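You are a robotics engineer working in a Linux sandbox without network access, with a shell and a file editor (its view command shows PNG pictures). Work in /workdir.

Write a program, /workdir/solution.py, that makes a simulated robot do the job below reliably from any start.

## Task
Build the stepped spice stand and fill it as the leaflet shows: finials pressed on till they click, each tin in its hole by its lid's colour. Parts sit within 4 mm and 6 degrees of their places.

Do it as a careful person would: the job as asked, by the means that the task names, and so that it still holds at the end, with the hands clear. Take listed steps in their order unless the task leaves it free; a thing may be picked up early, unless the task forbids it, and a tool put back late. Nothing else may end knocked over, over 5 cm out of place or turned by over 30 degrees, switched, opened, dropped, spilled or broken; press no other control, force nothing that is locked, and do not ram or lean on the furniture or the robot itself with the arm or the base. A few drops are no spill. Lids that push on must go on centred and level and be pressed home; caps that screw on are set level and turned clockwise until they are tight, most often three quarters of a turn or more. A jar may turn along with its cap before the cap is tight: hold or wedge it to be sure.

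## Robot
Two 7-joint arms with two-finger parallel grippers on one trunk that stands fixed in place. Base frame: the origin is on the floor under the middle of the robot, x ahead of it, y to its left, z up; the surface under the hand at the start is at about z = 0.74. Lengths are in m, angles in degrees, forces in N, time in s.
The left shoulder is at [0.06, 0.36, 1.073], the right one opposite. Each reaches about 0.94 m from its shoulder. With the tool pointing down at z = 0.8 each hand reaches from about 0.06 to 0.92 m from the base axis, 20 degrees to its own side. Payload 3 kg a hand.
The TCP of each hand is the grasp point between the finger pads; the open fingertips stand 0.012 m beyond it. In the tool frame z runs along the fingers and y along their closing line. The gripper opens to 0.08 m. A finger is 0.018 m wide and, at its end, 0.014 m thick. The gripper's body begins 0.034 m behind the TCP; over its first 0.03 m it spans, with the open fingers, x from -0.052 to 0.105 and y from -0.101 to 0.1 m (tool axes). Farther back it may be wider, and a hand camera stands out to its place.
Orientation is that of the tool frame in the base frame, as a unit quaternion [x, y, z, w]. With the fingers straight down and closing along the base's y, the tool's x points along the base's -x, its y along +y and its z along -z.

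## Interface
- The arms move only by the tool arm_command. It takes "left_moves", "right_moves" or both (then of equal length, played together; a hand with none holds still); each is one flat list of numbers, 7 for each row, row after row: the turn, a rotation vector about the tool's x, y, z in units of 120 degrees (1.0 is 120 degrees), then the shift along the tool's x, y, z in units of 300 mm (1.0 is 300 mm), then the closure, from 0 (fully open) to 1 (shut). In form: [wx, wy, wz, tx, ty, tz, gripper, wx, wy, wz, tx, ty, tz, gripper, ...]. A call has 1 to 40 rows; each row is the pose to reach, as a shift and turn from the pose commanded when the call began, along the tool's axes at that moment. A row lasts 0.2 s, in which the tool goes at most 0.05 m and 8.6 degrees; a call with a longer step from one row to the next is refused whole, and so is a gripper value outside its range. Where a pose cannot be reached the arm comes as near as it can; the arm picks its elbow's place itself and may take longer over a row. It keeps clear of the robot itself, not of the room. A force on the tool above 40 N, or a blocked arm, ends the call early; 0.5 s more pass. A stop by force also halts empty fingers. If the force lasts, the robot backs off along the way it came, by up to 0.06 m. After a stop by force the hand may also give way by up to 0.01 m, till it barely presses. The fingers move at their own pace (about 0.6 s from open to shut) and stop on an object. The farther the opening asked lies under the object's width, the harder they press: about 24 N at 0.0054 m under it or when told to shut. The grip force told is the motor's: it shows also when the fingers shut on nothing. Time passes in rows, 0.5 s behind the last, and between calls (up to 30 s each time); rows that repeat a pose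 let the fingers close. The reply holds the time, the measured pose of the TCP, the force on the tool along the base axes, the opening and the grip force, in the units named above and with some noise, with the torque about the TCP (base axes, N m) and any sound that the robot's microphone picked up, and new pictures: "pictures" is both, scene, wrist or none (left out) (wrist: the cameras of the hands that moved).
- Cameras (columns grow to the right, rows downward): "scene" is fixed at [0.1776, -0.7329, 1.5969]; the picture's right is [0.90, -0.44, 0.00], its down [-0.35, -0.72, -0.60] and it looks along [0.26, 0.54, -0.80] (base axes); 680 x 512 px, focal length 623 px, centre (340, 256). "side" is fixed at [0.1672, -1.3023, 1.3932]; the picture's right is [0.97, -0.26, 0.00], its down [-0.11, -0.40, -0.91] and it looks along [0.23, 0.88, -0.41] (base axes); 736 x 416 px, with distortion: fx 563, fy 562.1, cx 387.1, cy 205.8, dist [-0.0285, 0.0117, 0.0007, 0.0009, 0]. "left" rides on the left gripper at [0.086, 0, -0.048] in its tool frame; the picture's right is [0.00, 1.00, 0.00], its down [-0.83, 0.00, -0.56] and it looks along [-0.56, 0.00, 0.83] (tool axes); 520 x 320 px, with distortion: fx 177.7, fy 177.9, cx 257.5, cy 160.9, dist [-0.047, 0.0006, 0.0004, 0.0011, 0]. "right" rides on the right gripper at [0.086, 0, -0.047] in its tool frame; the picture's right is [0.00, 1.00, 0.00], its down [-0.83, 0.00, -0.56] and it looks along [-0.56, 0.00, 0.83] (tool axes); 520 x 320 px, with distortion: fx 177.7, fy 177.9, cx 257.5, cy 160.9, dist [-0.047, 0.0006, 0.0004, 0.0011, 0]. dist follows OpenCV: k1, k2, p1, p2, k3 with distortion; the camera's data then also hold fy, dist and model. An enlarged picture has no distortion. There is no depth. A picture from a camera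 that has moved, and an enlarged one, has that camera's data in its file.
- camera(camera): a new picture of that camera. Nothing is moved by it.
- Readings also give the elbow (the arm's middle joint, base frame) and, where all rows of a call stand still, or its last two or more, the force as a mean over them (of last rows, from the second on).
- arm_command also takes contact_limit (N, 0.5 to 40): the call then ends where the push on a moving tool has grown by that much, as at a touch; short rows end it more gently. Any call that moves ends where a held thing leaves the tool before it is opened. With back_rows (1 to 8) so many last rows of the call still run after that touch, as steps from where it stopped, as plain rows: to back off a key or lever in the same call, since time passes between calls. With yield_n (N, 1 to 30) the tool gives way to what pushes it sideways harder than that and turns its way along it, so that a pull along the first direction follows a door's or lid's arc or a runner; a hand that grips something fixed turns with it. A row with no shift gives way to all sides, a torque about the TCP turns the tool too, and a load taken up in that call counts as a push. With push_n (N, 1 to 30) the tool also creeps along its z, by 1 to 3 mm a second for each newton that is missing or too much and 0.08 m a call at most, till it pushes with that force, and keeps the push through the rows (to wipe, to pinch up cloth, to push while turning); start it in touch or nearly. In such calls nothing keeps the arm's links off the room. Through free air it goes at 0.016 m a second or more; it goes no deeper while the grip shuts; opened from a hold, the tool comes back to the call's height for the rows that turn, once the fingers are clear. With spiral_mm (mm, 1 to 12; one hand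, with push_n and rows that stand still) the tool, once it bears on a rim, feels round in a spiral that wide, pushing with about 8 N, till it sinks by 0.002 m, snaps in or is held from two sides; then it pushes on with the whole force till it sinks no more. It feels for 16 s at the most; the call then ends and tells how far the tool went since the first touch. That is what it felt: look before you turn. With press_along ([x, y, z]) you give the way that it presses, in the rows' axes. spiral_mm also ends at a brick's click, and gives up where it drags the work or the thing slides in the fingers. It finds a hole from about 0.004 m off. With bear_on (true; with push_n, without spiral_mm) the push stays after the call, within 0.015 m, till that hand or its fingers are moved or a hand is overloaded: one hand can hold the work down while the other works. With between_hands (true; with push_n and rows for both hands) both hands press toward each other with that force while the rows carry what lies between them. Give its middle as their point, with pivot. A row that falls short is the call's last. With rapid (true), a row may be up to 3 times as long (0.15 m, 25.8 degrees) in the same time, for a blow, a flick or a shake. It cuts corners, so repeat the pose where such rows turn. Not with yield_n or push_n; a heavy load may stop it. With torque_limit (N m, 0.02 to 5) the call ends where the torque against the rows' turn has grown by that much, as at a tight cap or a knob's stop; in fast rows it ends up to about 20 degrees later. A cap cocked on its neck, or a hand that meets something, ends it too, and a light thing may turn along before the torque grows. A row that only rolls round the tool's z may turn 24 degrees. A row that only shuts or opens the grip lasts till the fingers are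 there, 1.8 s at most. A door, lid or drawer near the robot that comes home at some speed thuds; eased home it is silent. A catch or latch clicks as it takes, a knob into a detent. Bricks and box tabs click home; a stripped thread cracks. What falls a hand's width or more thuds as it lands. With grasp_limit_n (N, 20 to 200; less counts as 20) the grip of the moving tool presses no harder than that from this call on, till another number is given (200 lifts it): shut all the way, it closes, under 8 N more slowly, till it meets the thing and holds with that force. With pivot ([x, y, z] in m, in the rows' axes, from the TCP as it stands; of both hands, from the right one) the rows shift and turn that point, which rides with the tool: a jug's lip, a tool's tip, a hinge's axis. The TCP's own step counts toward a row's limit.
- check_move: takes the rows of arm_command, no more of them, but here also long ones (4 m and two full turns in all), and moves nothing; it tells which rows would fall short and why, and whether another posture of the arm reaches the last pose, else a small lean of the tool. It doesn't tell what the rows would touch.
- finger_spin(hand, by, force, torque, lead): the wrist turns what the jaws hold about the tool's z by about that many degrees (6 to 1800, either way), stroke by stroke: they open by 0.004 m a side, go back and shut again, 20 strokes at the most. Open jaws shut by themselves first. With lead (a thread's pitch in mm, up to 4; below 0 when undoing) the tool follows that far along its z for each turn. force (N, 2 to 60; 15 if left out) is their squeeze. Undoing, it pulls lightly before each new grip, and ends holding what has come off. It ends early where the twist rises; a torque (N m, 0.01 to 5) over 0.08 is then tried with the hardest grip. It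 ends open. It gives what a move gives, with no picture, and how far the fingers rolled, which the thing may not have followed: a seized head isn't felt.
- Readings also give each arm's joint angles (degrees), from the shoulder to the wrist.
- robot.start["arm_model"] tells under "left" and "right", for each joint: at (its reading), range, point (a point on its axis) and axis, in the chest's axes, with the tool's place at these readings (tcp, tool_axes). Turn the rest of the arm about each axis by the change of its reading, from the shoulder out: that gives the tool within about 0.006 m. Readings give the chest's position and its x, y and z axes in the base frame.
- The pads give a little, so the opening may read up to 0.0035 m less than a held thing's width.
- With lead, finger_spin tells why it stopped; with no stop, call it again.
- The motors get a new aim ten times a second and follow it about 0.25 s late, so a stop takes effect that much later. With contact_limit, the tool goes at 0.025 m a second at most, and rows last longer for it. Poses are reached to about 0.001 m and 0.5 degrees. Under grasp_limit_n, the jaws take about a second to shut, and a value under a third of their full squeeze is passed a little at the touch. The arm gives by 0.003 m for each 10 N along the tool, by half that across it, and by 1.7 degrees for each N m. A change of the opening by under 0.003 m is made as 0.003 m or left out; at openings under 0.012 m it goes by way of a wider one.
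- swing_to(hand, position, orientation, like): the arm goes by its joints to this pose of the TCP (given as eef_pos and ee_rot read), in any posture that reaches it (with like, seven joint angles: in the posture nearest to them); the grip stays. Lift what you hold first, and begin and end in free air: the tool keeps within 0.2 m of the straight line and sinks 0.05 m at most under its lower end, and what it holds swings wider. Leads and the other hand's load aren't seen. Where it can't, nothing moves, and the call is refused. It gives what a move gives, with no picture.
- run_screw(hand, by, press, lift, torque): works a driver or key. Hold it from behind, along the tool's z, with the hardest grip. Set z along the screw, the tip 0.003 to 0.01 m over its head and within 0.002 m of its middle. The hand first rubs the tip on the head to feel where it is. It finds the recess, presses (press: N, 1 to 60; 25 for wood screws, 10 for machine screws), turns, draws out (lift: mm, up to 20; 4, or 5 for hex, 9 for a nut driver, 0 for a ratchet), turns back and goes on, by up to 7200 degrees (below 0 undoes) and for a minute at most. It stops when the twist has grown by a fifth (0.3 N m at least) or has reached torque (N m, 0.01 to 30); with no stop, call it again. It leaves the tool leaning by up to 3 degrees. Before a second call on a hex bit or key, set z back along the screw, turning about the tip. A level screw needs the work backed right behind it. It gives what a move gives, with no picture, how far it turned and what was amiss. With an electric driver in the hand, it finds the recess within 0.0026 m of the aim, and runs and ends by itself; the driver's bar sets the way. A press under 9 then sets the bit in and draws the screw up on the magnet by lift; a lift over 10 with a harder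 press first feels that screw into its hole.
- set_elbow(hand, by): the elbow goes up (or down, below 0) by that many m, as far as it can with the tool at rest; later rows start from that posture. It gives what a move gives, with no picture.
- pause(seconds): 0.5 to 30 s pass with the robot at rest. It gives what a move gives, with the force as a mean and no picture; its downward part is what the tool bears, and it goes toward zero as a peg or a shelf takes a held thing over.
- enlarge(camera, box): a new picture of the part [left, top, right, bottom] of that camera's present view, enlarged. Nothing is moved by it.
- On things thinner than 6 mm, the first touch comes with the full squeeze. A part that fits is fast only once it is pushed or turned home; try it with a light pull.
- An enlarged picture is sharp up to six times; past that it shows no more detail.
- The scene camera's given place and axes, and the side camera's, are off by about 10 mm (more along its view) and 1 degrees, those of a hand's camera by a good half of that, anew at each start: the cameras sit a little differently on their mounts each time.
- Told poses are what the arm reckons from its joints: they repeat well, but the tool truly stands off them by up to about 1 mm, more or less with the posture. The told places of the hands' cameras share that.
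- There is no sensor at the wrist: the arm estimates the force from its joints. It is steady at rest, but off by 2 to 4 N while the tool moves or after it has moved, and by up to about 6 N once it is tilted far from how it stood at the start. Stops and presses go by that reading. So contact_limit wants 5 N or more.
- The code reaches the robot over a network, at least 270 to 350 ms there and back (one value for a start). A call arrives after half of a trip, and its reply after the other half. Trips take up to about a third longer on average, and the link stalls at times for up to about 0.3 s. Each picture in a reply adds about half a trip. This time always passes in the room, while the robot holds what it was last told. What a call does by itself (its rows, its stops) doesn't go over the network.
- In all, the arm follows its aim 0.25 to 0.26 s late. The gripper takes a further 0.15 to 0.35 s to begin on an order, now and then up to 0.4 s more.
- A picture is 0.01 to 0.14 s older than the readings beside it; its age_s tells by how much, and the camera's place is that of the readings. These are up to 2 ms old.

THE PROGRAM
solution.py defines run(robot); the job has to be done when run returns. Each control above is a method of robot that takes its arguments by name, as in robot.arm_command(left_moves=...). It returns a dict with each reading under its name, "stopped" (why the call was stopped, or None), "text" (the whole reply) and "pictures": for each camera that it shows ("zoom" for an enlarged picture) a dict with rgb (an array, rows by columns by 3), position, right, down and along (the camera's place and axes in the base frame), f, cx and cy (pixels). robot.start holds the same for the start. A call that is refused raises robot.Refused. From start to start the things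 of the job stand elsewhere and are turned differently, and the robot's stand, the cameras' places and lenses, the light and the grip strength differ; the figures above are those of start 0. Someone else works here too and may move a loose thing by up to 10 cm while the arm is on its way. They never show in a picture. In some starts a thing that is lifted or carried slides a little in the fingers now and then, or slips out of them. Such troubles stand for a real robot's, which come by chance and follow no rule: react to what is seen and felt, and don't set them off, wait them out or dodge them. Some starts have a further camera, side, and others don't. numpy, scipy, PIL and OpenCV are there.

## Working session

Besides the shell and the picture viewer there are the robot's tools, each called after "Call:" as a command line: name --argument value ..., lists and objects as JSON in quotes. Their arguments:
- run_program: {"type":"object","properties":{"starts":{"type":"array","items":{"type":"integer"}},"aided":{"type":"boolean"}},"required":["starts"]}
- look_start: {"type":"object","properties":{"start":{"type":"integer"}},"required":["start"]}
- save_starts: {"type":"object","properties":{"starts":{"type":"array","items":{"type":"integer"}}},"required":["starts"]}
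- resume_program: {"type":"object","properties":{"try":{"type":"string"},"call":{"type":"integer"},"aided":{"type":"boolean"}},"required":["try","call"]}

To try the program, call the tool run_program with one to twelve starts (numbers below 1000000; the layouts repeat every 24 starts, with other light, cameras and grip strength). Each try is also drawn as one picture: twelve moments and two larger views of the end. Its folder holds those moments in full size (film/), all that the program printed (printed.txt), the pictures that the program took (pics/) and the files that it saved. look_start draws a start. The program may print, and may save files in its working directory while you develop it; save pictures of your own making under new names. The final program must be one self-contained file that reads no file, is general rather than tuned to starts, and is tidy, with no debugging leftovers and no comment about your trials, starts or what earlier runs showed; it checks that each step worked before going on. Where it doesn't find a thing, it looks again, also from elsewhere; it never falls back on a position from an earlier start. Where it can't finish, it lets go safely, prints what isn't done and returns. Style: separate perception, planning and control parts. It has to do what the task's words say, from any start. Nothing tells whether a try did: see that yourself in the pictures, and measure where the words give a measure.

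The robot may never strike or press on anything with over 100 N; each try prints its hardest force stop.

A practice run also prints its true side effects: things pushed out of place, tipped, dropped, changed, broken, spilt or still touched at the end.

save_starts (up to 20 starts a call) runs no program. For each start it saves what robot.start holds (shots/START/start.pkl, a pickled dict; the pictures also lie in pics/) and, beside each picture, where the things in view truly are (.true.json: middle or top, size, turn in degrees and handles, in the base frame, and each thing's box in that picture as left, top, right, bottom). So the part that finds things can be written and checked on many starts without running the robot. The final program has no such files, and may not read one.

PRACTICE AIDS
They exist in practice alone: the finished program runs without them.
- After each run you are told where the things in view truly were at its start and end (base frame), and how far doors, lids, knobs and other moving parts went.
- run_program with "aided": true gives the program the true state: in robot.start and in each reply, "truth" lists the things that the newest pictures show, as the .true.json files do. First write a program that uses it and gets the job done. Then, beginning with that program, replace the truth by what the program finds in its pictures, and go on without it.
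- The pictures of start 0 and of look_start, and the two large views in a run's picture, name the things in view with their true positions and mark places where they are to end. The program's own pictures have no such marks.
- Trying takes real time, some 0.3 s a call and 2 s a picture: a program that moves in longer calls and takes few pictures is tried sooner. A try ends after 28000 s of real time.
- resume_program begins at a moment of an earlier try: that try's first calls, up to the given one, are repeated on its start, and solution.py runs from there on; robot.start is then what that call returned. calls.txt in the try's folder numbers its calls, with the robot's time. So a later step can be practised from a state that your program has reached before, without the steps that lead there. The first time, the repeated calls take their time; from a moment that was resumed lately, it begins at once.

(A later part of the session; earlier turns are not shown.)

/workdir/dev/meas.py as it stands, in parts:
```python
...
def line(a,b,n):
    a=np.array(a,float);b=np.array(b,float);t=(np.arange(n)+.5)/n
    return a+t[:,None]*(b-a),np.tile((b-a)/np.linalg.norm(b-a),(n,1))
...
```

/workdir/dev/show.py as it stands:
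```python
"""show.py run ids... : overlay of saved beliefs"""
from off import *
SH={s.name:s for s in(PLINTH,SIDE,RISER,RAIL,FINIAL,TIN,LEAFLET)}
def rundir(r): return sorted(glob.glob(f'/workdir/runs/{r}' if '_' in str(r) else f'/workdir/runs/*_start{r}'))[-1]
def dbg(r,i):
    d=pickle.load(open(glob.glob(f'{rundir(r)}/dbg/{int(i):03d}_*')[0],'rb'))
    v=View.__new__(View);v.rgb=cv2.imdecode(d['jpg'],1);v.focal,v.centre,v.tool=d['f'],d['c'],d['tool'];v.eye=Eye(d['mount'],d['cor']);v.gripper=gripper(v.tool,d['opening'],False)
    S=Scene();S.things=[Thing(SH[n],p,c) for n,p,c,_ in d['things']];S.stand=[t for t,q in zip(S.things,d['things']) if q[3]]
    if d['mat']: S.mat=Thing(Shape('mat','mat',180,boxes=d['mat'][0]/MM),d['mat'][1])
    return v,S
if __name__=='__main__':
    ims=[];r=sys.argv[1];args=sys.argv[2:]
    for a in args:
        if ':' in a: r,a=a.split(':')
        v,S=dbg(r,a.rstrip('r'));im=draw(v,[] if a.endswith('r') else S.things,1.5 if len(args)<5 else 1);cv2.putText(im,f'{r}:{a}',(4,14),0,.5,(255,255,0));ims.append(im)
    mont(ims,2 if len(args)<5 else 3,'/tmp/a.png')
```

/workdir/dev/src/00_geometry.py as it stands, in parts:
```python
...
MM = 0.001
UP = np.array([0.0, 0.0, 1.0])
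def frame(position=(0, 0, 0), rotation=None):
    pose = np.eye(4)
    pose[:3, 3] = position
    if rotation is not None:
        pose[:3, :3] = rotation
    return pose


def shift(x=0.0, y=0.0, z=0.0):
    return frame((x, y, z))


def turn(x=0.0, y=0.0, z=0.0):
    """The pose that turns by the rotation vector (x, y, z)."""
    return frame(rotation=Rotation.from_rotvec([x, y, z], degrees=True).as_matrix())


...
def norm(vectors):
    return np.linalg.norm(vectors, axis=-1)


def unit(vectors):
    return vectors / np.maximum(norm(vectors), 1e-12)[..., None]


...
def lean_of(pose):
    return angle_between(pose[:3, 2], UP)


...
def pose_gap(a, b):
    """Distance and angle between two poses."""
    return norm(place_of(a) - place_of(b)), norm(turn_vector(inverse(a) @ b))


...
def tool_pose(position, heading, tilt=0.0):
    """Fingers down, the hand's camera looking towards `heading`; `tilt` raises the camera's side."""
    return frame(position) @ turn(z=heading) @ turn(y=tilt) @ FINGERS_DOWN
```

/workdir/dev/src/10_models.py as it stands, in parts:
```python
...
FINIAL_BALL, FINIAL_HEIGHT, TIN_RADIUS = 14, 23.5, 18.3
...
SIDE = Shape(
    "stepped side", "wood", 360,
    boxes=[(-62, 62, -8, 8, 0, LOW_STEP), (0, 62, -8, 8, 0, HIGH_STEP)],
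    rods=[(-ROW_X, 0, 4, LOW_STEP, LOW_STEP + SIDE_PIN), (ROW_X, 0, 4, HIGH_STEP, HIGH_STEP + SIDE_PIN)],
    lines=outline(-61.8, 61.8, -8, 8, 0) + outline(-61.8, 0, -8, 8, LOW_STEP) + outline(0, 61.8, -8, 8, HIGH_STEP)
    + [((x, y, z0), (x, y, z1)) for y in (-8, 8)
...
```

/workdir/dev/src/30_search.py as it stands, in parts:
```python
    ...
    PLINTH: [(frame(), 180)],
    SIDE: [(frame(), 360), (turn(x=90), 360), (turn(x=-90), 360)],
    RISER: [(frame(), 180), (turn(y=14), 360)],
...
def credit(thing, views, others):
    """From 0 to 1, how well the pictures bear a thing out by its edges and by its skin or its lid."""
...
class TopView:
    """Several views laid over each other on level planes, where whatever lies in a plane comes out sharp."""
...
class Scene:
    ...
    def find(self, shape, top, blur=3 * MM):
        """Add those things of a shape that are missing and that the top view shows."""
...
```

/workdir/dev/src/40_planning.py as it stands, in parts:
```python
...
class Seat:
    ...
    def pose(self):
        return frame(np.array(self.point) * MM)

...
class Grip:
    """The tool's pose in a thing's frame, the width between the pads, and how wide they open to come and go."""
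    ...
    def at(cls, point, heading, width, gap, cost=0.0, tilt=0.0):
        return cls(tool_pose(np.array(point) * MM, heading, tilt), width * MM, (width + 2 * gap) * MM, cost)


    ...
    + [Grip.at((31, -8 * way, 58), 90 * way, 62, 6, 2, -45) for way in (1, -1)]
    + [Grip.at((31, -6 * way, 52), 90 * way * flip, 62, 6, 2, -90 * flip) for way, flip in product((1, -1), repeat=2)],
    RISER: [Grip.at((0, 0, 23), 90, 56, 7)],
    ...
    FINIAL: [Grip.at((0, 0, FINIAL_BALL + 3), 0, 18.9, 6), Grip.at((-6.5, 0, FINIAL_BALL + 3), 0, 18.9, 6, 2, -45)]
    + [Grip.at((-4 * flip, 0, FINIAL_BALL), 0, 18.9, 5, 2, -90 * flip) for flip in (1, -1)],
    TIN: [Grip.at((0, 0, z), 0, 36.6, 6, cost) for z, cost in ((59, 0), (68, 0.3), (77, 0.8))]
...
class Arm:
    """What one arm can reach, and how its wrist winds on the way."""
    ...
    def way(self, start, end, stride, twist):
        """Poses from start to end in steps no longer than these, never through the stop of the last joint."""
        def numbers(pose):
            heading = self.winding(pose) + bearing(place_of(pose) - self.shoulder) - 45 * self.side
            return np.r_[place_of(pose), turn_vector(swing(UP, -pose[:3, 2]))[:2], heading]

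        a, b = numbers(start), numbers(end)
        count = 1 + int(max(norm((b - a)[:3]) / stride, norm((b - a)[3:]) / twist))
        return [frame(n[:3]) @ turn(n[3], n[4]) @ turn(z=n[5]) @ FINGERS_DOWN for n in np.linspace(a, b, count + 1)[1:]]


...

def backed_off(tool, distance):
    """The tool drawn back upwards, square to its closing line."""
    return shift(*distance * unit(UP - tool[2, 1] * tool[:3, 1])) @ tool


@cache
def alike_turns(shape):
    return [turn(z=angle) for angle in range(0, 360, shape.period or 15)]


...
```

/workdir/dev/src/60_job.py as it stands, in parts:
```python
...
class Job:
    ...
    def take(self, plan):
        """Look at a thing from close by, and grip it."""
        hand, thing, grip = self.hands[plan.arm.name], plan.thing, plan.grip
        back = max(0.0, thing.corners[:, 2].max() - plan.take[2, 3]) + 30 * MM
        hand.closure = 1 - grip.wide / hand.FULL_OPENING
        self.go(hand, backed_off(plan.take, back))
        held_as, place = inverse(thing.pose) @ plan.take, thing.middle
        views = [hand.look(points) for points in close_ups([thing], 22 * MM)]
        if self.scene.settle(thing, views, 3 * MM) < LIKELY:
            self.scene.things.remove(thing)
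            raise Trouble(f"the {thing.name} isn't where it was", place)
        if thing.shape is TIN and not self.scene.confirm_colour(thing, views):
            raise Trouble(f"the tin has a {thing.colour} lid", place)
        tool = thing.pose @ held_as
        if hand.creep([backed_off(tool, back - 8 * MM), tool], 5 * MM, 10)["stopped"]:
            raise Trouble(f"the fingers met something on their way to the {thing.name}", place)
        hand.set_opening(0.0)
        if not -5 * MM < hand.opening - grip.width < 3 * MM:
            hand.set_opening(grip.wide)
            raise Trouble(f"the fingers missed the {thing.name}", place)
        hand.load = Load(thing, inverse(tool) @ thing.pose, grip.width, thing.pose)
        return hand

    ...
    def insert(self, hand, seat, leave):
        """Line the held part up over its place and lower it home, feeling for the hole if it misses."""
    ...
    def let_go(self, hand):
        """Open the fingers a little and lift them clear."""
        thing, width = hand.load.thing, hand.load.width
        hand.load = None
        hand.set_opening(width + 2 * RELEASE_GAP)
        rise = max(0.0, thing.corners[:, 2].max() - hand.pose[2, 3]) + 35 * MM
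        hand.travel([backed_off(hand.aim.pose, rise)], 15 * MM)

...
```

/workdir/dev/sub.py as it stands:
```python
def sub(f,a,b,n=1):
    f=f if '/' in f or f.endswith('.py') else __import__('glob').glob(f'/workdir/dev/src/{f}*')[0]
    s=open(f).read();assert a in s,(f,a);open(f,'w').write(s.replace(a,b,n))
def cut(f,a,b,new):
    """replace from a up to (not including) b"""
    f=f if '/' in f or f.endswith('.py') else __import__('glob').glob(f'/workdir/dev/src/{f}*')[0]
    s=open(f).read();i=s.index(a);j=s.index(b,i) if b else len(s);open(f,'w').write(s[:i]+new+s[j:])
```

Call:
run_program --starts '[0,2,3,5,6,7]'

```text
start 0: the program ran to its end; ended at 422 s after 231 calls; force stops 0; side effects: none; picture: runs/019_start0/film.png
truly, at the start (base frame, m): rack plinth middle [0.407, -0.065, 0.769], turned -92.0 degrees; stepped side middle [0.392, -0.265, 0.799], turned -92.0 degrees; stepped side middle [0.391, -0.315, 0.799], turned -92.0 degrees; riser block middle [0.448, -0.472, 0.768], turned -71.0 degrees; holed rail middle [0.54, -0.069, 0.756], turned -92.0 degrees; holed rail middle [0.643, -0.068, 0.756], turned -99.0 degrees; basil tin middle [0.564, 0.144, 0.792], turned -107.0 degrees; caraway tin middle [0.43, 0.214, 0.792], turned -90.0 degrees; chilli tin middle [0.499, 0.225, 0.792], turned -1.0 degrees; fennel tin middle [0.663, 0.122, 0.792], turned -6.0 degrees; juniper tin middle [0.362, 0.216, 0.792], turned -90.0 degrees; mace tin middle [0.496, 0.146, 0.792], turned -73.0 degrees; mustard tin middle [0.651, 0.238, 0.792], turned -158.0 degrees; nigella tin middle [0.33, 0.156, 0.792], turned -135.0 degrees; sesame tin middle [0.566, 0.211, 0.792], turned -73.0 degrees; sumac tin middle [0.388, 0.147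, 0.792], turned 82.0 degrees
truly, at the end (base frame, m): rack plinth middle [0.408, -0.065, 0.769], turned -92.0 degrees; stepped side middle [0.411, 0.071, 0.807], turned -92.0 degrees; stepped side middle [0.405, -0.202, 0.807], turned -92.0 degrees; riser block middle [0.439, -0.066, 0.789], turned -92.0 degrees; holed rail middle [0.377, -0.065, 0.806], turned 89.0 degrees; holed rail middle [0.439, -0.066, 0.841], turned -91.0 degrees; basil tin middle [0.564, 0.144, 0.792], turned -107.0 degrees; caraway tin middle [0.43, 0.214, 0.792], turned -90.0 degrees; chilli tin middle [0.499, 0.225, 0.792], turned -1.0 degrees; fennel tin middle [0.663, 0.122, 0.792], turned -6.0 degrees; juniper tin middle [0.362, 0.216, 0.792], turned -90.0 degrees; mace tin middle [0.496, 0.146, 0.792], turned -73.0 degrees; mustard tin middle [0.651, 0.238, 0.792], turned -158.0 degrees; nigella tin middle [0.33, 0.156, 0.792], turned -135.0 degrees; sesame tin middle [0.566, 0.211, 0.792], turned -73.0 degrees; sumac tin middle [0.388, 0.147, 0.792], turned 82.0 degrees
right side: the stepped side slipped out of the fingers
front rail: the holed rail slipped out of the fingers
back right finial: the finial slipped out of the fingers
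back right finial: no way to take the back right finial
back right finial: no way to take the back right finial
back right finial: no way to take the back right finial
back right finial: no way to take the back right finial
back right finial: no way to take the back right finial
back right finial: no way to take the back right finial
back right finial: no way to take the back right finial
not done: back right finial, green tin, brown tin, red tin, teal tin, blue tin, orange tin, yellow tin, black tin, white tin, purple tin
seated 8 t 421.9 cpu 54

start 2: the program ran to its end; ended at 289 s after 130 calls; force stops 0; side effects: none; picture: runs/019_start2/film.png
truly, at the start (base frame, m): rack plinth middle [0.361, -0.088, 0.769], turned -87.0 degrees; stepped side middle [0.36, -0.288, 0.799], turned -87.0 degrees; stepped side middle [0.363, -0.338, 0.799], turned -87.0 degrees; riser block middle [0.399, -0.49, 0.767], turned 155.0 degrees; holed rail middle [0.494, -0.082, 0.756], turned -87.0 degrees; holed rail middle [0.58, -0.078, 0.756], turned -87.0 degrees; basil tin middle [0.501, 0.119, 0.792], turned -143.0 degrees; caraway tin middle [0.342, 0.292, 0.758], turned -179.0 degrees; chilli tin middle [0.432, 0.195, 0.792], turned -68.0 degrees; fennel tin middle [0.58, 0.108, 0.792], turned -153.0 degrees; juniper tin middle [0.268, 0.209, 0.792], turned 87.0 degrees; mace tin middle [0.435, 0.129, 0.792], turned -68.0 degrees; mustard tin middle [0.561, 0.232, 0.792], turned 1.0 degrees; nigella tin middle [0.299, 0.122, 0.792], turned -85.0 degrees; sesame tin middle [0.499, 0.199, 0.792], turned -68.0 degrees; sumac tin middle [0.358, 0.134, 0.792], turned -98.0 degrees
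truly, at the end (base frame, m): rack plinth middle [0.361, -0.088, 0.769], turned -87.0 degrees; stepped side middle [0.355, 0.049, 0.807], turned -87.0 degrees; stepped side middle [0.372, -0.274, 0.771], turned 93.0 degrees; riser block middle [0.399, -0.49, 0.767], turned 155.0 degrees; holed rail middle [0.494, -0.082, 0.756], turned -87.0 degrees; holed rail middle [0.58, -0.078, 0.756], turned -87.0 degrees; basil tin middle [0.501, 0.119, 0.792], turned -143.0 degrees; caraway tin middle [0.342, 0.292, 0.758], turned -179.0 degrees; chilli tin middle [0.432, 0.195, 0.792], turned -68.0 degrees; fennel tin middle [0.58, 0.108, 0.792], turned -153.0 degrees; juniper tin middle [0.268, 0.209, 0.792], turned 87.0 degrees; mace tin middle [0.435, 0.129, 0.792], turned -68.0 degrees; mustard tin middle [0.561, 0.232, 0.792], turned 1.0 degrees; nigella tin middle [0.299, 0.122, 0.792], turned -85.0 degrees; sesame tin middle [0.499, 0.199, 0.792], turned -68.0 degrees; sumac tin middle [0.358, 0.134, 0.792], turned -98.0 degrees
right side: the stepped side slipped out of the fingers
right side: the fingers met something on their way to the stepped side
right side: the fingers met something on their way to the stepped side
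right side: the fingers met something on their way to the stepped side
right side: the fingers met something on their way to the stepped side
right side: the fingers met something on their way to the stepped side
right side: the fingers met something on their way to the stepped side
right side: the fingers met something on their way to the stepped side
not done: right side, riser, front rail, back rail, front left finial, front right finial, back left finial, back right finial, green tin, brown tin, red tin, teal tin, blue tin, orange tin, yellow tin, black tin, white tin, purple tin
seated 1 t 289.0 cpu 61

start 3: the program ran to its end; ended at 317 s after 139 calls; force stops 0; side effects: none; picture: runs/019_start3/film.png
truly, at the start (base frame, m): rack plinth middle [0.408, -0.043, 0.769], turned -90.0 degrees; stepped side middle [0.399, -0.243, 0.799], turned -90.0 degrees; stepped side middle [0.4, -0.293, 0.799], turned -90.0 degrees; riser block middle [0.57, -0.391, 0.769], turned -6.0 degrees; holed rail middle [0.541, -0.042, 0.756], turned -90.0 degrees; holed rail middle [0.627, -0.041, 0.756], turned -90.0 degrees; basil tin middle [0.564, 0.154, 0.792], turned -136.0 degrees; caraway tin middle [0.421, 0.237, 0.792], turned -88.0 degrees; chilli tin middle [0.49, 0.341, 0.758], turned -178.0 degrees; fennel tin middle [0.625, 0.172, 0.792], turned -105.0 degrees; juniper tin middle [0.327, 0.291, 0.78], turned 39.0 degrees; mace tin middle [0.489, 0.171, 0.792], turned -71.0 degrees; mustard tin middle [0.625, 0.239, 0.792], turned -105.0 degrees; nigella tin middle [0.332, 0.21, 0.792], turned -160.0 degrees; sesame tin middle [0.557, 0.239, 0.792], turned -71.0 degrees; sumac tin middle [0.403, 0.167, 0.792], turned -139.0 degrees
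truly, at the end (base frame, m): rack plinth middle [0.408, -0.043, 0.769], turned -90.0 degrees; stepped side middle [0.407, 0.094, 0.807], turned -90.0 degrees; stepped side middle [0.411, -0.231, 0.77], turned 90.0 degrees; riser block middle [0.57, -0.391, 0.769], turned -6.0 degrees; holed rail middle [0.541, -0.042, 0.756], turned -90.0 degrees; holed rail middle [0.627, -0.041, 0.756], turned -90.0 degrees; basil tin middle [0.564, 0.154, 0.792], turned -136.0 degrees; caraway tin middle [0.421, 0.237, 0.792], turned -88.0 degrees; chilli tin middle [0.49, 0.341, 0.758], turned -178.0 degrees; fennel tin middle [0.625, 0.172, 0.792], turned -105.0 degrees; juniper tin middle [0.327, 0.291, 0.78], turned 39.0 degrees; mace tin middle [0.489, 0.171, 0.792], turned -71.0 degrees; mustard tin middle [0.625, 0.239, 0.792], turned -105.0 degrees; nigella tin middle [0.332, 0.21, 0.792], turned -160.0 degrees; sesame tin middle [0.557, 0.239, 0.792], turned -71.0 degrees; sumac tin middle [0.403, 0.167, 0.792], turned -139.0 degrees
right side: the stepped side slipped out of the fingers
right side: the fingers met something on their way to the stepped side
right side: the fingers met something on their way to the stepped side
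right side: the fingers met something on their way to the stepped side
right side: the fingers met something on their way to the stepped side
right side: the fingers met something on their way to the stepped side
right side: the fingers met something on their way to the stepped side
right side: the fingers met something on their way to the stepped side
not done: right side, riser, front rail, back rail, front left finial, front right finial, back left finial, back right finial, green tin, brown tin, red tin, teal tin, blue tin, orange tin, yellow tin, black tin, white tin, purple tin
seated 1 t 316.5 cpu 64

start 5: the program ran to its end; ended at 457 s after 237 calls; force stops 0; side effects: none; picture: runs/019_start5/film.png
truly, at the start (base frame, m): rack plinth middle [0.459, -0.086, 0.769], turned -92.0 degrees; stepped side middle [0.442, -0.285, 0.799], turned -92.0 degrees; stepped side middle [0.441, -0.335, 0.799], turned -92.0 degrees; riser block middle [0.537, -0.458, 0.769], turned 158.0 degrees; holed rail middle [0.591, -0.09, 0.756], turned -92.0 degrees; holed rail middle [0.677, -0.093, 0.756], turned -92.0 degrees; basil tin middle [0.616, 0.122, 0.792], turned -107.0 degrees; caraway tin middle [0.471, 0.287, 0.758], turned 53.0 degrees; chilli tin middle [0.554, 0.291, 0.758], turned 179.0 degrees; fennel tin middle [0.684, 0.12, 0.792], turned -107.0 degrees; juniper tin middle [0.39, 0.202, 0.792], turned 132.0 degrees; mace tin middle [0.542, 0.112, 0.792], turned -133.0 degrees; mustard tin middle [0.684, 0.196, 0.792], turned 55.0 degrees; nigella tin middle [0.372, 0.133, 0.792], turned 160.0 degrees; sesame tin middle [0.618, 0.189, 0.792], turned -73.0 degrees; sumac tin middle [0.461, 0.12, 0.792], turned -12.0 degrees
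truly, at the end (base frame, m): rack plinth middle [0.457, -0.088, 0.769], turned -92.0 degrees; stepped side middle [0.454, -0.225, 0.807], turned -92.0 degrees; stepped side middle [0.463, 0.049, 0.807], turned -92.0 degrees; riser block middle [0.489, -0.089, 0.789], turned -91.0 degrees; holed rail middle [0.489, -0.089, 0.841], turned 88.0 degrees; holed rail middle [0.427, -0.087, 0.806], turned -92.0 degrees; basil tin middle [0.616, 0.122, 0.792], turned -107.0 degrees; caraway tin middle [0.471, 0.287, 0.758], turned 53.0 degrees; chilli tin middle [0.554, 0.291, 0.758], turned 179.0 degrees; fennel tin middle [0.684, 0.12, 0.792], turned -107.0 degrees; juniper tin middle [0.39, 0.202, 0.792], turned 132.0 degrees; mace tin middle [0.542, 0.112, 0.792], turned -133.0 degrees; mustard tin middle [0.684, 0.196, 0.792], turned 55.0 degrees; nigella tin middle [0.372, 0.133, 0.792], turned 160.0 degrees; sesame tin middle [0.618, 0.189, 0.792], turned -73.0 degrees; sumac tin middle [0.461, 0.12, 0.792], turned -12.0 degrees
right side: the stepped side slipped out of the fingers
back rail: the holed rail slipped out of the fingers
front left finial: the finial isn't where it was
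front left finial: the finial slipped out of the fingers
not done: green tin, brown tin, red tin, teal tin, blue tin, orange tin, yellow tin, black tin, white tin, purple tin
seated 9 t 457.2 cpu 44

start 6: the program ran to its end; ended at 837 s after 405 calls; force stops 0; side effects: none; picture: runs/019_start6/film.png
truly, at the start (base frame, m): rack plinth middle [0.354, -0.156, 0.769], turned -91.0 degrees; stepped side middle [0.34, -0.356, 0.799], turned -91.0 degrees; stepped side middle [0.339, -0.406, 0.799], turned -91.0 degrees; riser block middle [0.524, -0.519, 0.769], turned 5.0 degrees; holed rail middle [0.487, -0.158, 0.756], turned -91.0 degrees; holed rail middle [0.573, -0.16, 0.756], turned -91.0 degrees; basil tin middle [0.509, 0.054, 0.792], turned -106.0 degrees; caraway tin middle [0.369, 0.144, 0.792], turned 152.0 degrees; chilli tin middle [0.432, 0.151, 0.792], turned -81.0 degrees; fennel tin middle [0.583, 0.09, 0.792], turned 170.0 degrees; juniper tin middle [0.271, 0.155, 0.792], turned 110.0 degrees; mace tin middle [0.441, 0.056, 0.792], turned -72.0 degrees; mustard tin middle [0.615, 0.207, 0.758], turned 1.0 degrees; nigella tin middle [0.305, 0.058, 0.792], turned -89.0 degrees; sesame tin middle [0.538, 0.152, 0.792], turned -26.0 degrees; sumac tin middle [0.382, 0.059, 0.792], turned 107.0 degrees
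truly, at the end (base frame, m): rack plinth middle [0.354, -0.155, 0.769], turned -91.0 degrees; stepped side middle [0.352, -0.292, 0.807], turned -91.0 degrees; stepped side middle [0.357, -0.018, 0.807], turned -91.0 degrees; riser block middle [0.384, -0.155, 0.789], turned 89.0 degrees; holed rail middle [0.385, -0.156, 0.841], turned 89.0 degrees; holed rail middle [0.324, -0.154, 0.806], turned 89.0 degrees; basil tin middle [0.509, 0.054, 0.792], turned -106.0 degrees; caraway tin middle [0.369, 0.144, 0.792], turned 152.0 degrees; chilli tin middle [0.432, 0.151, 0.792], turned -81.0 degrees; fennel tin middle [0.583, 0.09, 0.792], turned 170.0 degrees; juniper tin middle [0.271, 0.155, 0.792], turned 110.0 degrees; mace tin middle [0.441, 0.056, 0.792], turned -72.0 degrees; mustard tin middle [0.615, 0.207, 0.758], turned 1.0 degrees; nigella tin middle [0.305, 0.058, 0.792], turned -89.0 degrees; sesame tin middle [0.538, 0.152, 0.792], turned -26.0 degrees; sumac tin middle [0.382, 0.059, 0.792], turned 107.0 degrees
left side: the stepped side slipped out of the fingers
left side: a move was refused: row 5 steps farther than a row can; nothing moved
front rail: the holed rail slipped out of the fingers
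back right finial: the finial slipped out of the fingers
back right finial: no way to bring the back right finial to its place
back right finial: no way to bring the back right finial to its place
back right finial: a move was refused: row 5 steps farther than a row can; nothing moved
back right finial: a move was refused: row 5 steps farther than a row can; nothing moved
back right finial: a move was refused: row 5 steps farther than a row can; nothing moved
back right finial: a move was refused: row 5 steps farther than a row can; nothing moved
not done: green tin, brown tin, red tin, teal tin, blue tin, orange tin, yellow tin, black tin, white tin, purple tin
seated 9 t 836.5 cpu 82

start 7: the program ran to its end; ended at 707 s after 264 calls; force stops 0; side effects: none; picture: runs/019_start7/film.png
truly, at the start (base frame, m): rack plinth middle [0.421, -0.104, 0.769], turned -87.0 degrees; stepped side middle [0.423, -0.304, 0.799], turned -87.0 degrees; stepped side middle [0.426, -0.354, 0.799], turned -87.0 degrees; riser block middle [0.539, -0.481, 0.769], turned -31.0 degrees; holed rail middle [0.554, -0.096, 0.756], turned -87.0 degrees; holed rail middle [0.64, -0.091, 0.756], turned -87.0 degrees; basil tin middle [0.596, 0.092, 0.792], turned 178.0 degrees; caraway tin middle [0.428, 0.2, 0.792], turned -12.0 degrees; chilli tin middle [0.488, 0.181, 0.792], turned -68.0 degrees; fennel tin middle [0.65, 0.104, 0.792], turned -80.0 degrees; juniper tin middle [0.32, 0.273, 0.758], turned -177.0 degrees; mace tin middle [0.492, 0.114, 0.792], turned -68.0 degrees; mustard tin middle [0.654, 0.175, 0.792], turned 148.0 degrees; nigella tin middle [0.356, 0.106, 0.792], turned -85.0 degrees; sesame tin middle [0.554, 0.214, 0.792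], turned 168.0 degrees; sumac tin middle [0.424, 0.11, 0.792], turned -102.0 degrees
truly, at the end (base frame, m): rack plinth middle [0.421, -0.104, 0.769], turned -87.0 degrees; stepped side middle [0.427, -0.203, 0.788], turned -87.0 degrees; stepped side middle [0.413, 0.033, 0.807], turned -87.0 degrees; riser block middle [0.539, -0.481, 0.769], turned -31.0 degrees; holed rail middle [0.554, -0.096, 0.756], turned -87.0 degrees; holed rail middle [0.64, -0.091, 0.756], turned -87.0 degrees; basil tin middle [0.596, 0.092, 0.792], turned 178.0 degrees; caraway tin middle [0.428, 0.2, 0.792], turned -12.0 degrees; chilli tin middle [0.488, 0.181, 0.792], turned -68.0 degrees; fennel tin middle [0.65, 0.104, 0.792], turned -80.0 degrees; juniper tin middle [0.32, 0.273, 0.758], turned -177.0 degrees; mace tin middle [0.492, 0.114, 0.792], turned -68.0 degrees; mustard tin middle [0.654, 0.175, 0.792], turned 148.0 degrees; nigella tin middle [0.356, 0.106, 0.792], turned -85.0 degrees; sesame tin middle [0.554, 0.214, 0.792], turned 168.0 degrees; sumac tin middle [0.424, 0.11, 0.792], turned -102.0 degrees
right side: the stepped side slipped out of the fingers
right side: the stepped side isn't where it was
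not done: right side, riser, front rail, back rail, front left finial, front right finial, back left finial, back right finial, green tin, brown tin, red tin, teal tin, blue tin, orange tin, yellow tin, black tin, white tin, purple tin
seated 1 t 706.5 cpu 323
```

```bash
cd /workdir/dev && for s in 0 2 3 5 6 7; do echo "== $s"; W=190 ./tr $s | grep -E "TROUBLE|INSPECT|SETDOWN|ROLLED|DROP|TAKE.*lean [1-9]|FELT" | uniq -f2 | head -$([ $s = 6 ] && echo 26 || echo 11); done
```

```text
== 0
 123.9 c57 DROP right side [390.41 -310.22 862.08] over plinth [-17.35 -245.11 111.23]
 128.9 c60 TROUBLE bring the stepped side slipped out of the fingers
 135.6 c66 INSPECT [0.39 -0.31] gone [] new [('stepped side', [395.0, -302.0, 799.0], 0)] missing {} #26
 156.1 c78 TAKE riser block right 2.4 [0. 0. 23.] at [447.78 -471.26 766.85] lean 5 109 88
 194.7 c100 DROP front rail [532.5 -68.79 887.6] over plinth [125.57 -4.47 136.87]
 199.5 c103 TROUBLE bring the holed rail slipped out of the fingers
 210.8 c110 INSPECT [0.53 -0.07] gone [] new [('holed rail', [533.0, -68.0, 756.0], 0)] missing {} #44
 344.9 c185 DROP back right finial [468.43 -250.29 894.55] over plinth [61.13 -185.39 143.81]
 349.6 c188 TROUBLE bring the finial slipped out of the fingers
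 356.9 c194 INSPECT [0.47 -0.25] gone [] new [('finial', [467.0, -250.0, 764.0], 0)] missing {} #77
 356.9 c194 TROUBLE bring no way to take the back right finial
== 2
 64.2 c38 TAKE stepped side left 3.8 [12. 0. 66.] at [360.89 -287.34 798.65] lean 1 3 3
 125.5 c57 DROP right side [369.32 -220.41 861.25] over plinth [7. -133.21 110.66]
 130.1 c60 TROUBLE bring the stepped side slipped out of the fingers
 136.9 c66 INSPECT [0.37 -0.22] gone [] new [] missing {'stepped side': 1} #26
 159.4 c72 INSPECT [0.33 -0.33] gone [] new [('stepped side', [372.0, -271.0, 770.0], 111)] missing {} #29
 159.4 c72 TAKE stepped side right 3.1 [31. 6. 52.] at [371.78 -271.09 770.47] lean 111 96 93
 174.3 c75 TROUBLE take the fingers met something on their way to the stepped side
 183.4 c81 INSPECT [0.37 -0.27] gone [] new [] missing {} #33
 183.4 c81 TAKE stepped side right 3.8 [31. 6. 52.] at [371.77 -271.17 770.41] lean 111 95 93
 192.9 c84 TROUBLE take the fingers met something on their way to the stepped side
 201.9 c90 INSPECT [0.37 -0.27] gone [] new [] missing {} #37
== 3
 62.8 c38 TAKE stepped side left 3.4 [12. 0. 66.] at [399.48 -243.72 800.15] lean 1 0 0
 127.2 c57 DROP right side [408.59 -176.13 863.83] over plinth [0.63 -132.74 111.44]
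 132.0 c60 TROUBLE bring the stepped side slipped out of the fingers
 138.8 c66 INSPECT [0.41 -0.18] gone [] new [] missing {'stepped side': 1} #26
 160.2 c72 INSPECT [0.38 -0.28] gone [] new [('stepped side', [411.0, -227.0, 771.0], 111)] missing {} #29
 160.2 c72 TAKE stepped side right 4.9 [31. 6. 52.] at [411.45 -227.07 771.2] lean 111 -86 136
 175.0 c75 TROUBLE take the fingers met something on their way to the stepped side
 183.6 c81 INSPECT [0.41 -0.23] gone [] new [] missing {} #33
 183.6 c81 TAKE stepped side left 5.5 [31. 6. 52.] at [411.05 -227.4 771.6] lean 111 -86 -89
 197.5 c85 TROUBLE take the fingers met something on their way to the stepped side
 211.3 c93 INSPECT [0.41 -0.23] gone [] new [] missing {} #37
== 5
 126.7 c57 DROP right side [450.67 -246.9 862.02] over plinth [-8.57 -161.9 110.32]
 131.4 c60 TROUBLE bring the stepped side slipped out of the fingers
 138.5 c66 INSPECT [0.45 -0.25] gone [] new [('stepped side', [450.0, -260.0, 799.0], 0)] missing {} #26
 165.5 c77 FELT right side [-0.14 -0.36 9.27 -0.19 -0.16 -0.12] -> [-4.09 -1.11 4.04 0.58 0.09 0.81]
 198.6 c95 FELT riser [0.57 0.1 13.61 -0.16 0.14 -0.2] -> [-1.62 -1.81 -0.49 0.33 -0.01 0.28]
 245.1 c122 DROP back rail [564.98 -89.11 888.7] over plinth [106.98 -1.64 136.83]
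 250.3 c125 TROUBLE bring the holed rail slipped out of the fingers
 260.6 c131 INSPECT [0.57 -0.09] gone [] new [('holed rail', [581.0, -89.0, 791.0], 17)] missing {} #52
 260.6 c131 TAKE holed rail right 3.7 [0. 0. 14.2] at [580.8 -89.1 791.44] lean 17 138 -2
 301.5 c150 TROUBLE take the finial isn't where it was
 309.7 c156 INSPECT [0.58 -0.27] gone [] new [('finial', [492.0, -311.0, 764.0], 0)] missing {} #64
== 6
 106.3 c45 DROP left side [344.84 -283.82 936.83] over plinth [-9.64 -127.48 185.14]
 111.0 c48 TROUBLE bring the stepped side slipped out of the fingers
 117.8 c54 INSPECT [0.34 -0.28] gone ['stepped side'] new [('stepped side', [339.0, -412.0, 760.0], 90), ('stepped side', [346.0, -336.0, 778.0], 95)] missing {} #22
 117.8 c54 TAKE stepped side right 4.7 [31. 6. 52.] at [346.19 -336.23 778.34] lean 95 88 179
 144.9 c62 SETDOWN
 144.9 c62 TAKE stepped side right 3.6 [31. 8. 58.] at [527.52 -245.52 770.83] lean 90 -1 89
 158.1 c67 TROUBLE set_down a move was refused: row 5 steps farther than a row can; nothing moved
 173.6 c72 SETDOWN
 184.9 c79 INSPECT [0.54 -0.22] gone [] new [] missing {} #28
 210.6 c90 FELT left side [0.1 -0.11 13.37 -0.07 0.04 0.13] -> [2.02 3.37 0.37 0.39 -1.56 0.83]
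 214.2 c93 TAKE stepped side right 4.9 [31. 8. 58.] at [339.33 -411.86 760.22] lean 90 -92 89
 245.1 c103 SETDOWN
 311.0 c138 DROP front rail [489.2 -159.44 888.8] over plinth [135.52 -4.65 136.49]
 316.2 c141 TROUBLE bring the holed rail slipped out of the fingers
 323.1 c147 INSPECT [0.49 -0.16] gone [] new [('holed rail', [488.0, -158.0, 756.0], 1)] missing {} #51
 358.2 c165 TAKE holed rail right 1.9 [0. 0. 14.2] at [487.92 -158.21 756.36] lean 1 179 -1
 412.6 c193 FELT front left finial [0.31 0.37 8.73 0.03 -0.12 -0.] -> [-0.22 0.79 1.13 0.17 -0.06 -0.]
 440.6 c207 FELT front right finial [-0.1 -0.04 8.58 0.05 -0.15 0.] -> [1.26 1.3 0.07 0.12 0.25 0.]
 471.1 c221 FELT back left finial [0.55 0.09 7.97 0.28 0.16 -0.] -> [0.12 2.59 -1.14 0.04 -0.09 -0.]
 487.0 c229 DROP back right finial [384.09 -294.01 895.75] over plinth [29.45 -138.55 144.11]
 491.8 c232 TROUBLE bring the finial slipped out of the fingers
 499.6 c238 INSPECT [0.38 -0.29] gone [] new [('finial', [414.0, -338.0, 761.0], 88)] missing {} #84
 528.2 c249 INSPECT [0.41 -0.34] gone ['finial'] new [('finial', [402.0, -344.0, 761.0], 88)] missing {} #87
 528.2 c249 ROLLED finial right [414.45 -342.58 781.53 -113.44 113.44 25.15] [386.84 -358.76 781.53]
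 555.9 c260 INSPECT [0.4 -0.34] gone ['finial'] new [('finial', [390.0, -349.0, 761.0], 88)] missing {} #90
 555.9 c260 ROLLED finial right [401.72 -349.21 781.71 -113.44 113.44 25.15] [372.24 -361.65 781.71]
== 7
 124.5 c57 DROP right side [430.1 -243.77 862.69] over plinth [8.73 -140.59 109.9]
 129.4 c60 TROUBLE bring the stepped side slipped out of the fingers
 136.2 c66 INSPECT [0.43 -0.24] gone [] new [] missing {'stepped side': 1} #26
 158.1 c72 INSPECT [0.39 -0.34] gone [] new [] missing {'stepped side': 1} #29
 176.1 c78 INSPECT [0.39 -0.08] gone [] new [] missing {'stepped side': 1} #32
 200.1 c84 INSPECT [0.64 -0.34] gone [] new [] missing {'stepped side': 1} #35
 213.7 c90 INSPECT [0.64 -0.08] gone [] new [] missing {'stepped side': 1} #38
 233.8 c96 INSPECT [0.39 -0.6] gone [] new [] missing {'stepped side': 1} #41
 251.8 c102 INSPECT [0.64 -0.6] gone [] new [] missing {'stepped side': 1} #44
 273.5 c109 INSPECT [0.39 0.18] gone [] new [] missing {'stepped side': 1} #47
 290.1 c115 INSPECT [0.64 0.18] gone [] new [] missing {'stepped side': 1} #50
```

```bash
cd /workdir/dev && python3 show.py 2 27 32 3:27 3:32 7:26 7:27 0:77 6:89 6:91; W=260 ./tr 2 "159.4 c72 TAKE" 5;  W=260 ./tr 6 "144.9 c62 TAKE" 7; W=200 ./tr 6 | sed -n '/555.9 c260 ROLLED/,$p' | head -24 | cut -c1-150
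```

```text
 159.4 c72 TAKE stepped side right 3.1 [31. 6. 52.] at [371.78 -271.09 770.47] lean 111 96 93
 171.0 c73 arm r 14 [-171.3 -36.6 190.7] -> [402.1 -274.7 825.7] F [1.6, 0.1, -0.4] w 0.0736 0.1
 174.3 c75 arm r 11 [17.7 -0.3 47.9] {'contact_limit': 10} -> [403.2 -274.7 791.3] F [1.3, -1.7, 0.5] w 0.0736 0.4 stopped in row 9 (right hand): LIM
 174.3 c75 TROUBLE take the fingers met something on their way to the stepped side
 178.4 c76 arm r 16 [-17.5 67.5 -281.5] -> [340.2 -362.1 1060.1] F [0.1, 1.8, -0.4] w 0.0736 0.1
 144.9 c62 TAKE stepped side right 3.6 [31. 8. 58.] at [527.52 -245.52 770.83] lean 90 -1 89
 150.8 c63 arm r 20 [5.2 0. -7.1] -> [537.5 -214.5 820.9] F [-1.4, -0.4, -1.2] w 0.0744 0.1
 153.1 c64 arm r 7 [-6.4 -4.9 9.] -> [539. -214.7 808.8] F [-2.0, -0.9, -2.7] w 0.0744 0.1
 155.9 c66 arm r 7 [-21.4 -0.8 23.] {'contact_limit': 10} -> [537.5 -215.3 777.4] F [-1.6, -1.1, -2.0] w 0.0744 0.1
 158.1 c67 arm r 2 [0. 0. 0.] -> [537.5 -215.3 777.5] F [-1.8, -0.7, -1.9] w 0.0614 43.0
 158.1 c67 TOOK stepped side moved [-1.36 -1.13 -0.53 0.06 0.53 -0.09] cr 0.83 #26
 158.1 c67 TROUBLE set_down a move was refused: row 5 steps farther than a row can; nothing moved
 555.9 c260 ROLLED finial right [401.72 -349.21 781.71 -113.44 113.44 25.15] [372.24 -361.65 781.71]
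 582.5 c271 INSPECT [0.39 -0.35] gone ['finial'] new [('finial', [376.0, -353.0, 761.0], 88)] missing {} #93
 582.5 c271 ROLLED finial right [390.36 -354.25 781.47 -113.44 113.44 25.15] [359.43 -362.48 781.47]
 582.5 c271 TROUBLE bring no way to bring the back right finial to its place
 590.9 c277 INSPECT [0.35 -0.16] gone [] new [] missing {} #97
 618.5 c288 INSPECT [0.38 -0.35] gone ['finial'] new [('finial', [364.0, -358.0, 761.0], 88)] missing {} #100
 618.5 c288 ROLLED finial right [376.23 -355.21 782.38 -120.95 120.95 12.71] [345.96 -365.57 782.38]
 644.4 c299 INSPECT [0.36 -0.36] gone ['finial'] new [('finial', [349.0, -361.0, 761.0], 88)] missing {} #103
 644.4 c299 ROLLED finial right [363.78 -360.16 782.55 -120.95 120.95 12.71] [333.33 -370.01 782.55]
 671.5 c310 INSPECT [0.35 -0.36] gone ['finial'] new [('finial', [330.0, -367.0, 761.0], 88)] missing {} #106
 671.5 c310 ROLLED finial right [351.7 -365.84 781.44 -142.52 82.28 31.6] [320.71 -373.81 781.44]
 671.5 c310 TROUBLE bring no way to bring the back right finial to its place
 679.9 c316 INSPECT [0.35 -0.16] gone [] new [] missing {} #110
 679.9 c316 TAKE finial right 5.0 [-4. 0. 14.] at [330.19 -367.1 761.15] lean 88 107 -1
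 692.2 c320 TOOK finial moved [0.21 0.11 0.52 -0.15 0.54 0.02] cr 0.85 #113
 703.0 c324 SETDOWN
 703.0 c324 TAKE finial right 4.9 [-6.5 0. 17.] at [467.9 -434.95 761.22] lean 88 -1 89
 710.0 c328 TOOK finial moved [-0.76 0.27 1.11 -0.05 -0.28 -0.01] cr 0.7 #114
 710.0 c328 TROUBLE insert a move was refused: row 5 steps farther than a row can; nothing moved
 719.0 c332 SETDOWN
 726.5 c338 INSPECT [0.47 -0.44] gone [] new [] missing {} #116
 726.5 c338 TAKE finial right 5.6 [-6.5 0. 17.] at [468.15 -437.21 760.71] lean 88 -3 89
 734.2 c342 TOOK finial moved [-0.14 -0.05 1.19 -0.19 -1.19 -0.05] cr 0.7 #119
 734.2 c342 TROUBLE insert a move was refused: row 5 steps farther than a row can; nothing moved
```

View /tmp/a.png

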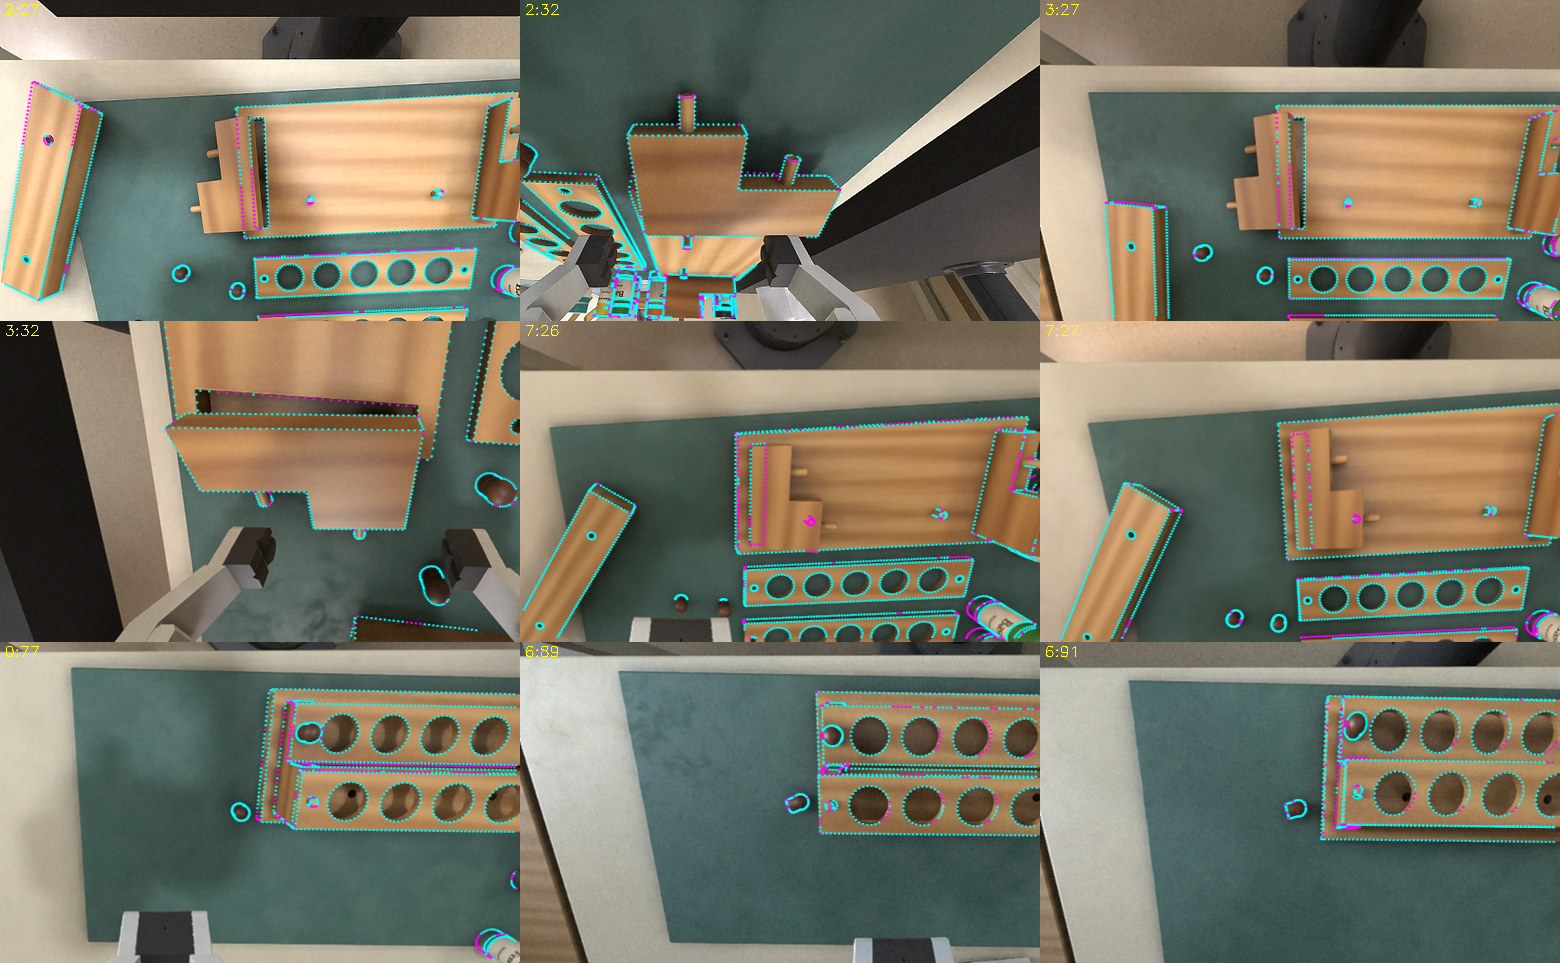

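```bash
cd /workdir/dev && python3 - <<'E'
from sub import *
sub('30','SIDE: [(frame(), 360), (turn(x=90), 360), (turn(x=-90), 360)],','SIDE: [(turn(x=lean), 360) for lean in (0, 90, -90, 108, -108, 75, -75)],')
cut('40','def backed_off(','@cache\ndef alike_turns','''def backed_off(tool, thing, distance):
    """The tool drawn back from a thing: square to its upper face or, if it is round, to the closing line."""
    axes = np.vstack([thing.pose[:3, :3].T, -thing.pose[:3, :3].T])
    way = axes[np.argmax(axes[:, 2])] if thing.shape.period else unit(UP - tool[2, 1] * tool[:3, 1])
    return shift(*distance * way) @ tool


''')
sub('60','backed_off(plan.take, back)','backed_off(plan.take, thing, back)')
sub('60','backed_off(tool, back - 8 * MM)','backed_off(tool, thing, back - 8 * MM)')
sub('60','backed_off(hand.aim.pose, rise)','backed_off(hand.aim.pose, thing, rise)')
sub('40','(31, -6 * way, 52)','(31, -6 * way, 54)')
sub('40','''    + [Grip.at((-4 * flip, 0, FINIAL_BALL)''','''    + [Grip.at((0, 0, FINIAL_BALL + 4), 0, 18.9, 6, 3, tilt) for tilt in (-25, 30)]
    + [Grip.at((-4 * flip, 0, FINIAL_BALL)''')
sub('40','''        count = 1 + int(max(norm((b - a)[:3]) / stride, norm((b - a)[3:]) / twist))
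''','''        lean = np.radians(max(norm(a[3:5]), norm(b[3:5])))
        angle = norm((b - a)[3:]) * np.sqrt(1 + np.sin(lean / 2))  # leaning and turning add up
        count = 1 + int(max(norm((b - a)[:3]) / stride, angle / twist))
''')
E
cat > /tmp/t8.py <<'E'
import sys;sys.path.insert(0,'/workdir/dev')
from show import *
a=Arm('right',(0,0,1.073));r=np.random.default_rng(0);m=0
for i in range(1500):
    p,q=(tool_pose((.5,-.2,.9),r.uniform(0,360),r.uniform(-52,52)) for _ in(0,1));w=[p]+a.way(p,q,.045,8)
    m=max(m,max(pose_gap(x,y)[1] for x,y in zip(w,w[1:])))
print(m)
for run,ids,c in(('019_start7',(26,27,28),(.43,-.24)),('019_start2',(26,27,28),(.37,-.22)),('019_start3',(26,27,28),(.41,-.18))):
    v,S=dbg(run,ids[0]);V=[dbg(run,i)[0] for i in ids];n=len(S.things);t0=time.time()
    S.find(SIDE,TopView(V,c,(.19,.22),[]));print(run,[(t.middle,lean_of(t.pose),credit(t,V,S.things)) for t in S.things[n:]],time.time()-t0)
E
python3 /tmp/t8.py
```

```text
7.829074809668625
019_start7 [(array([ 0.427, -0.206,  0.796]), 104.27209463494287, np.float64(0.5285617085085915))] 30.958438873291016
019_start2 [(array([ 0.372, -0.271,  0.771]), 111.67407426381249, np.float64(0.8628611635343207))] 14.9552161693573
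019_start3 [(array([ 0.411, -0.227,  0.771]), 111.1831951312971, np.float64(0.8344866398475909))] 15.1126549243927
```

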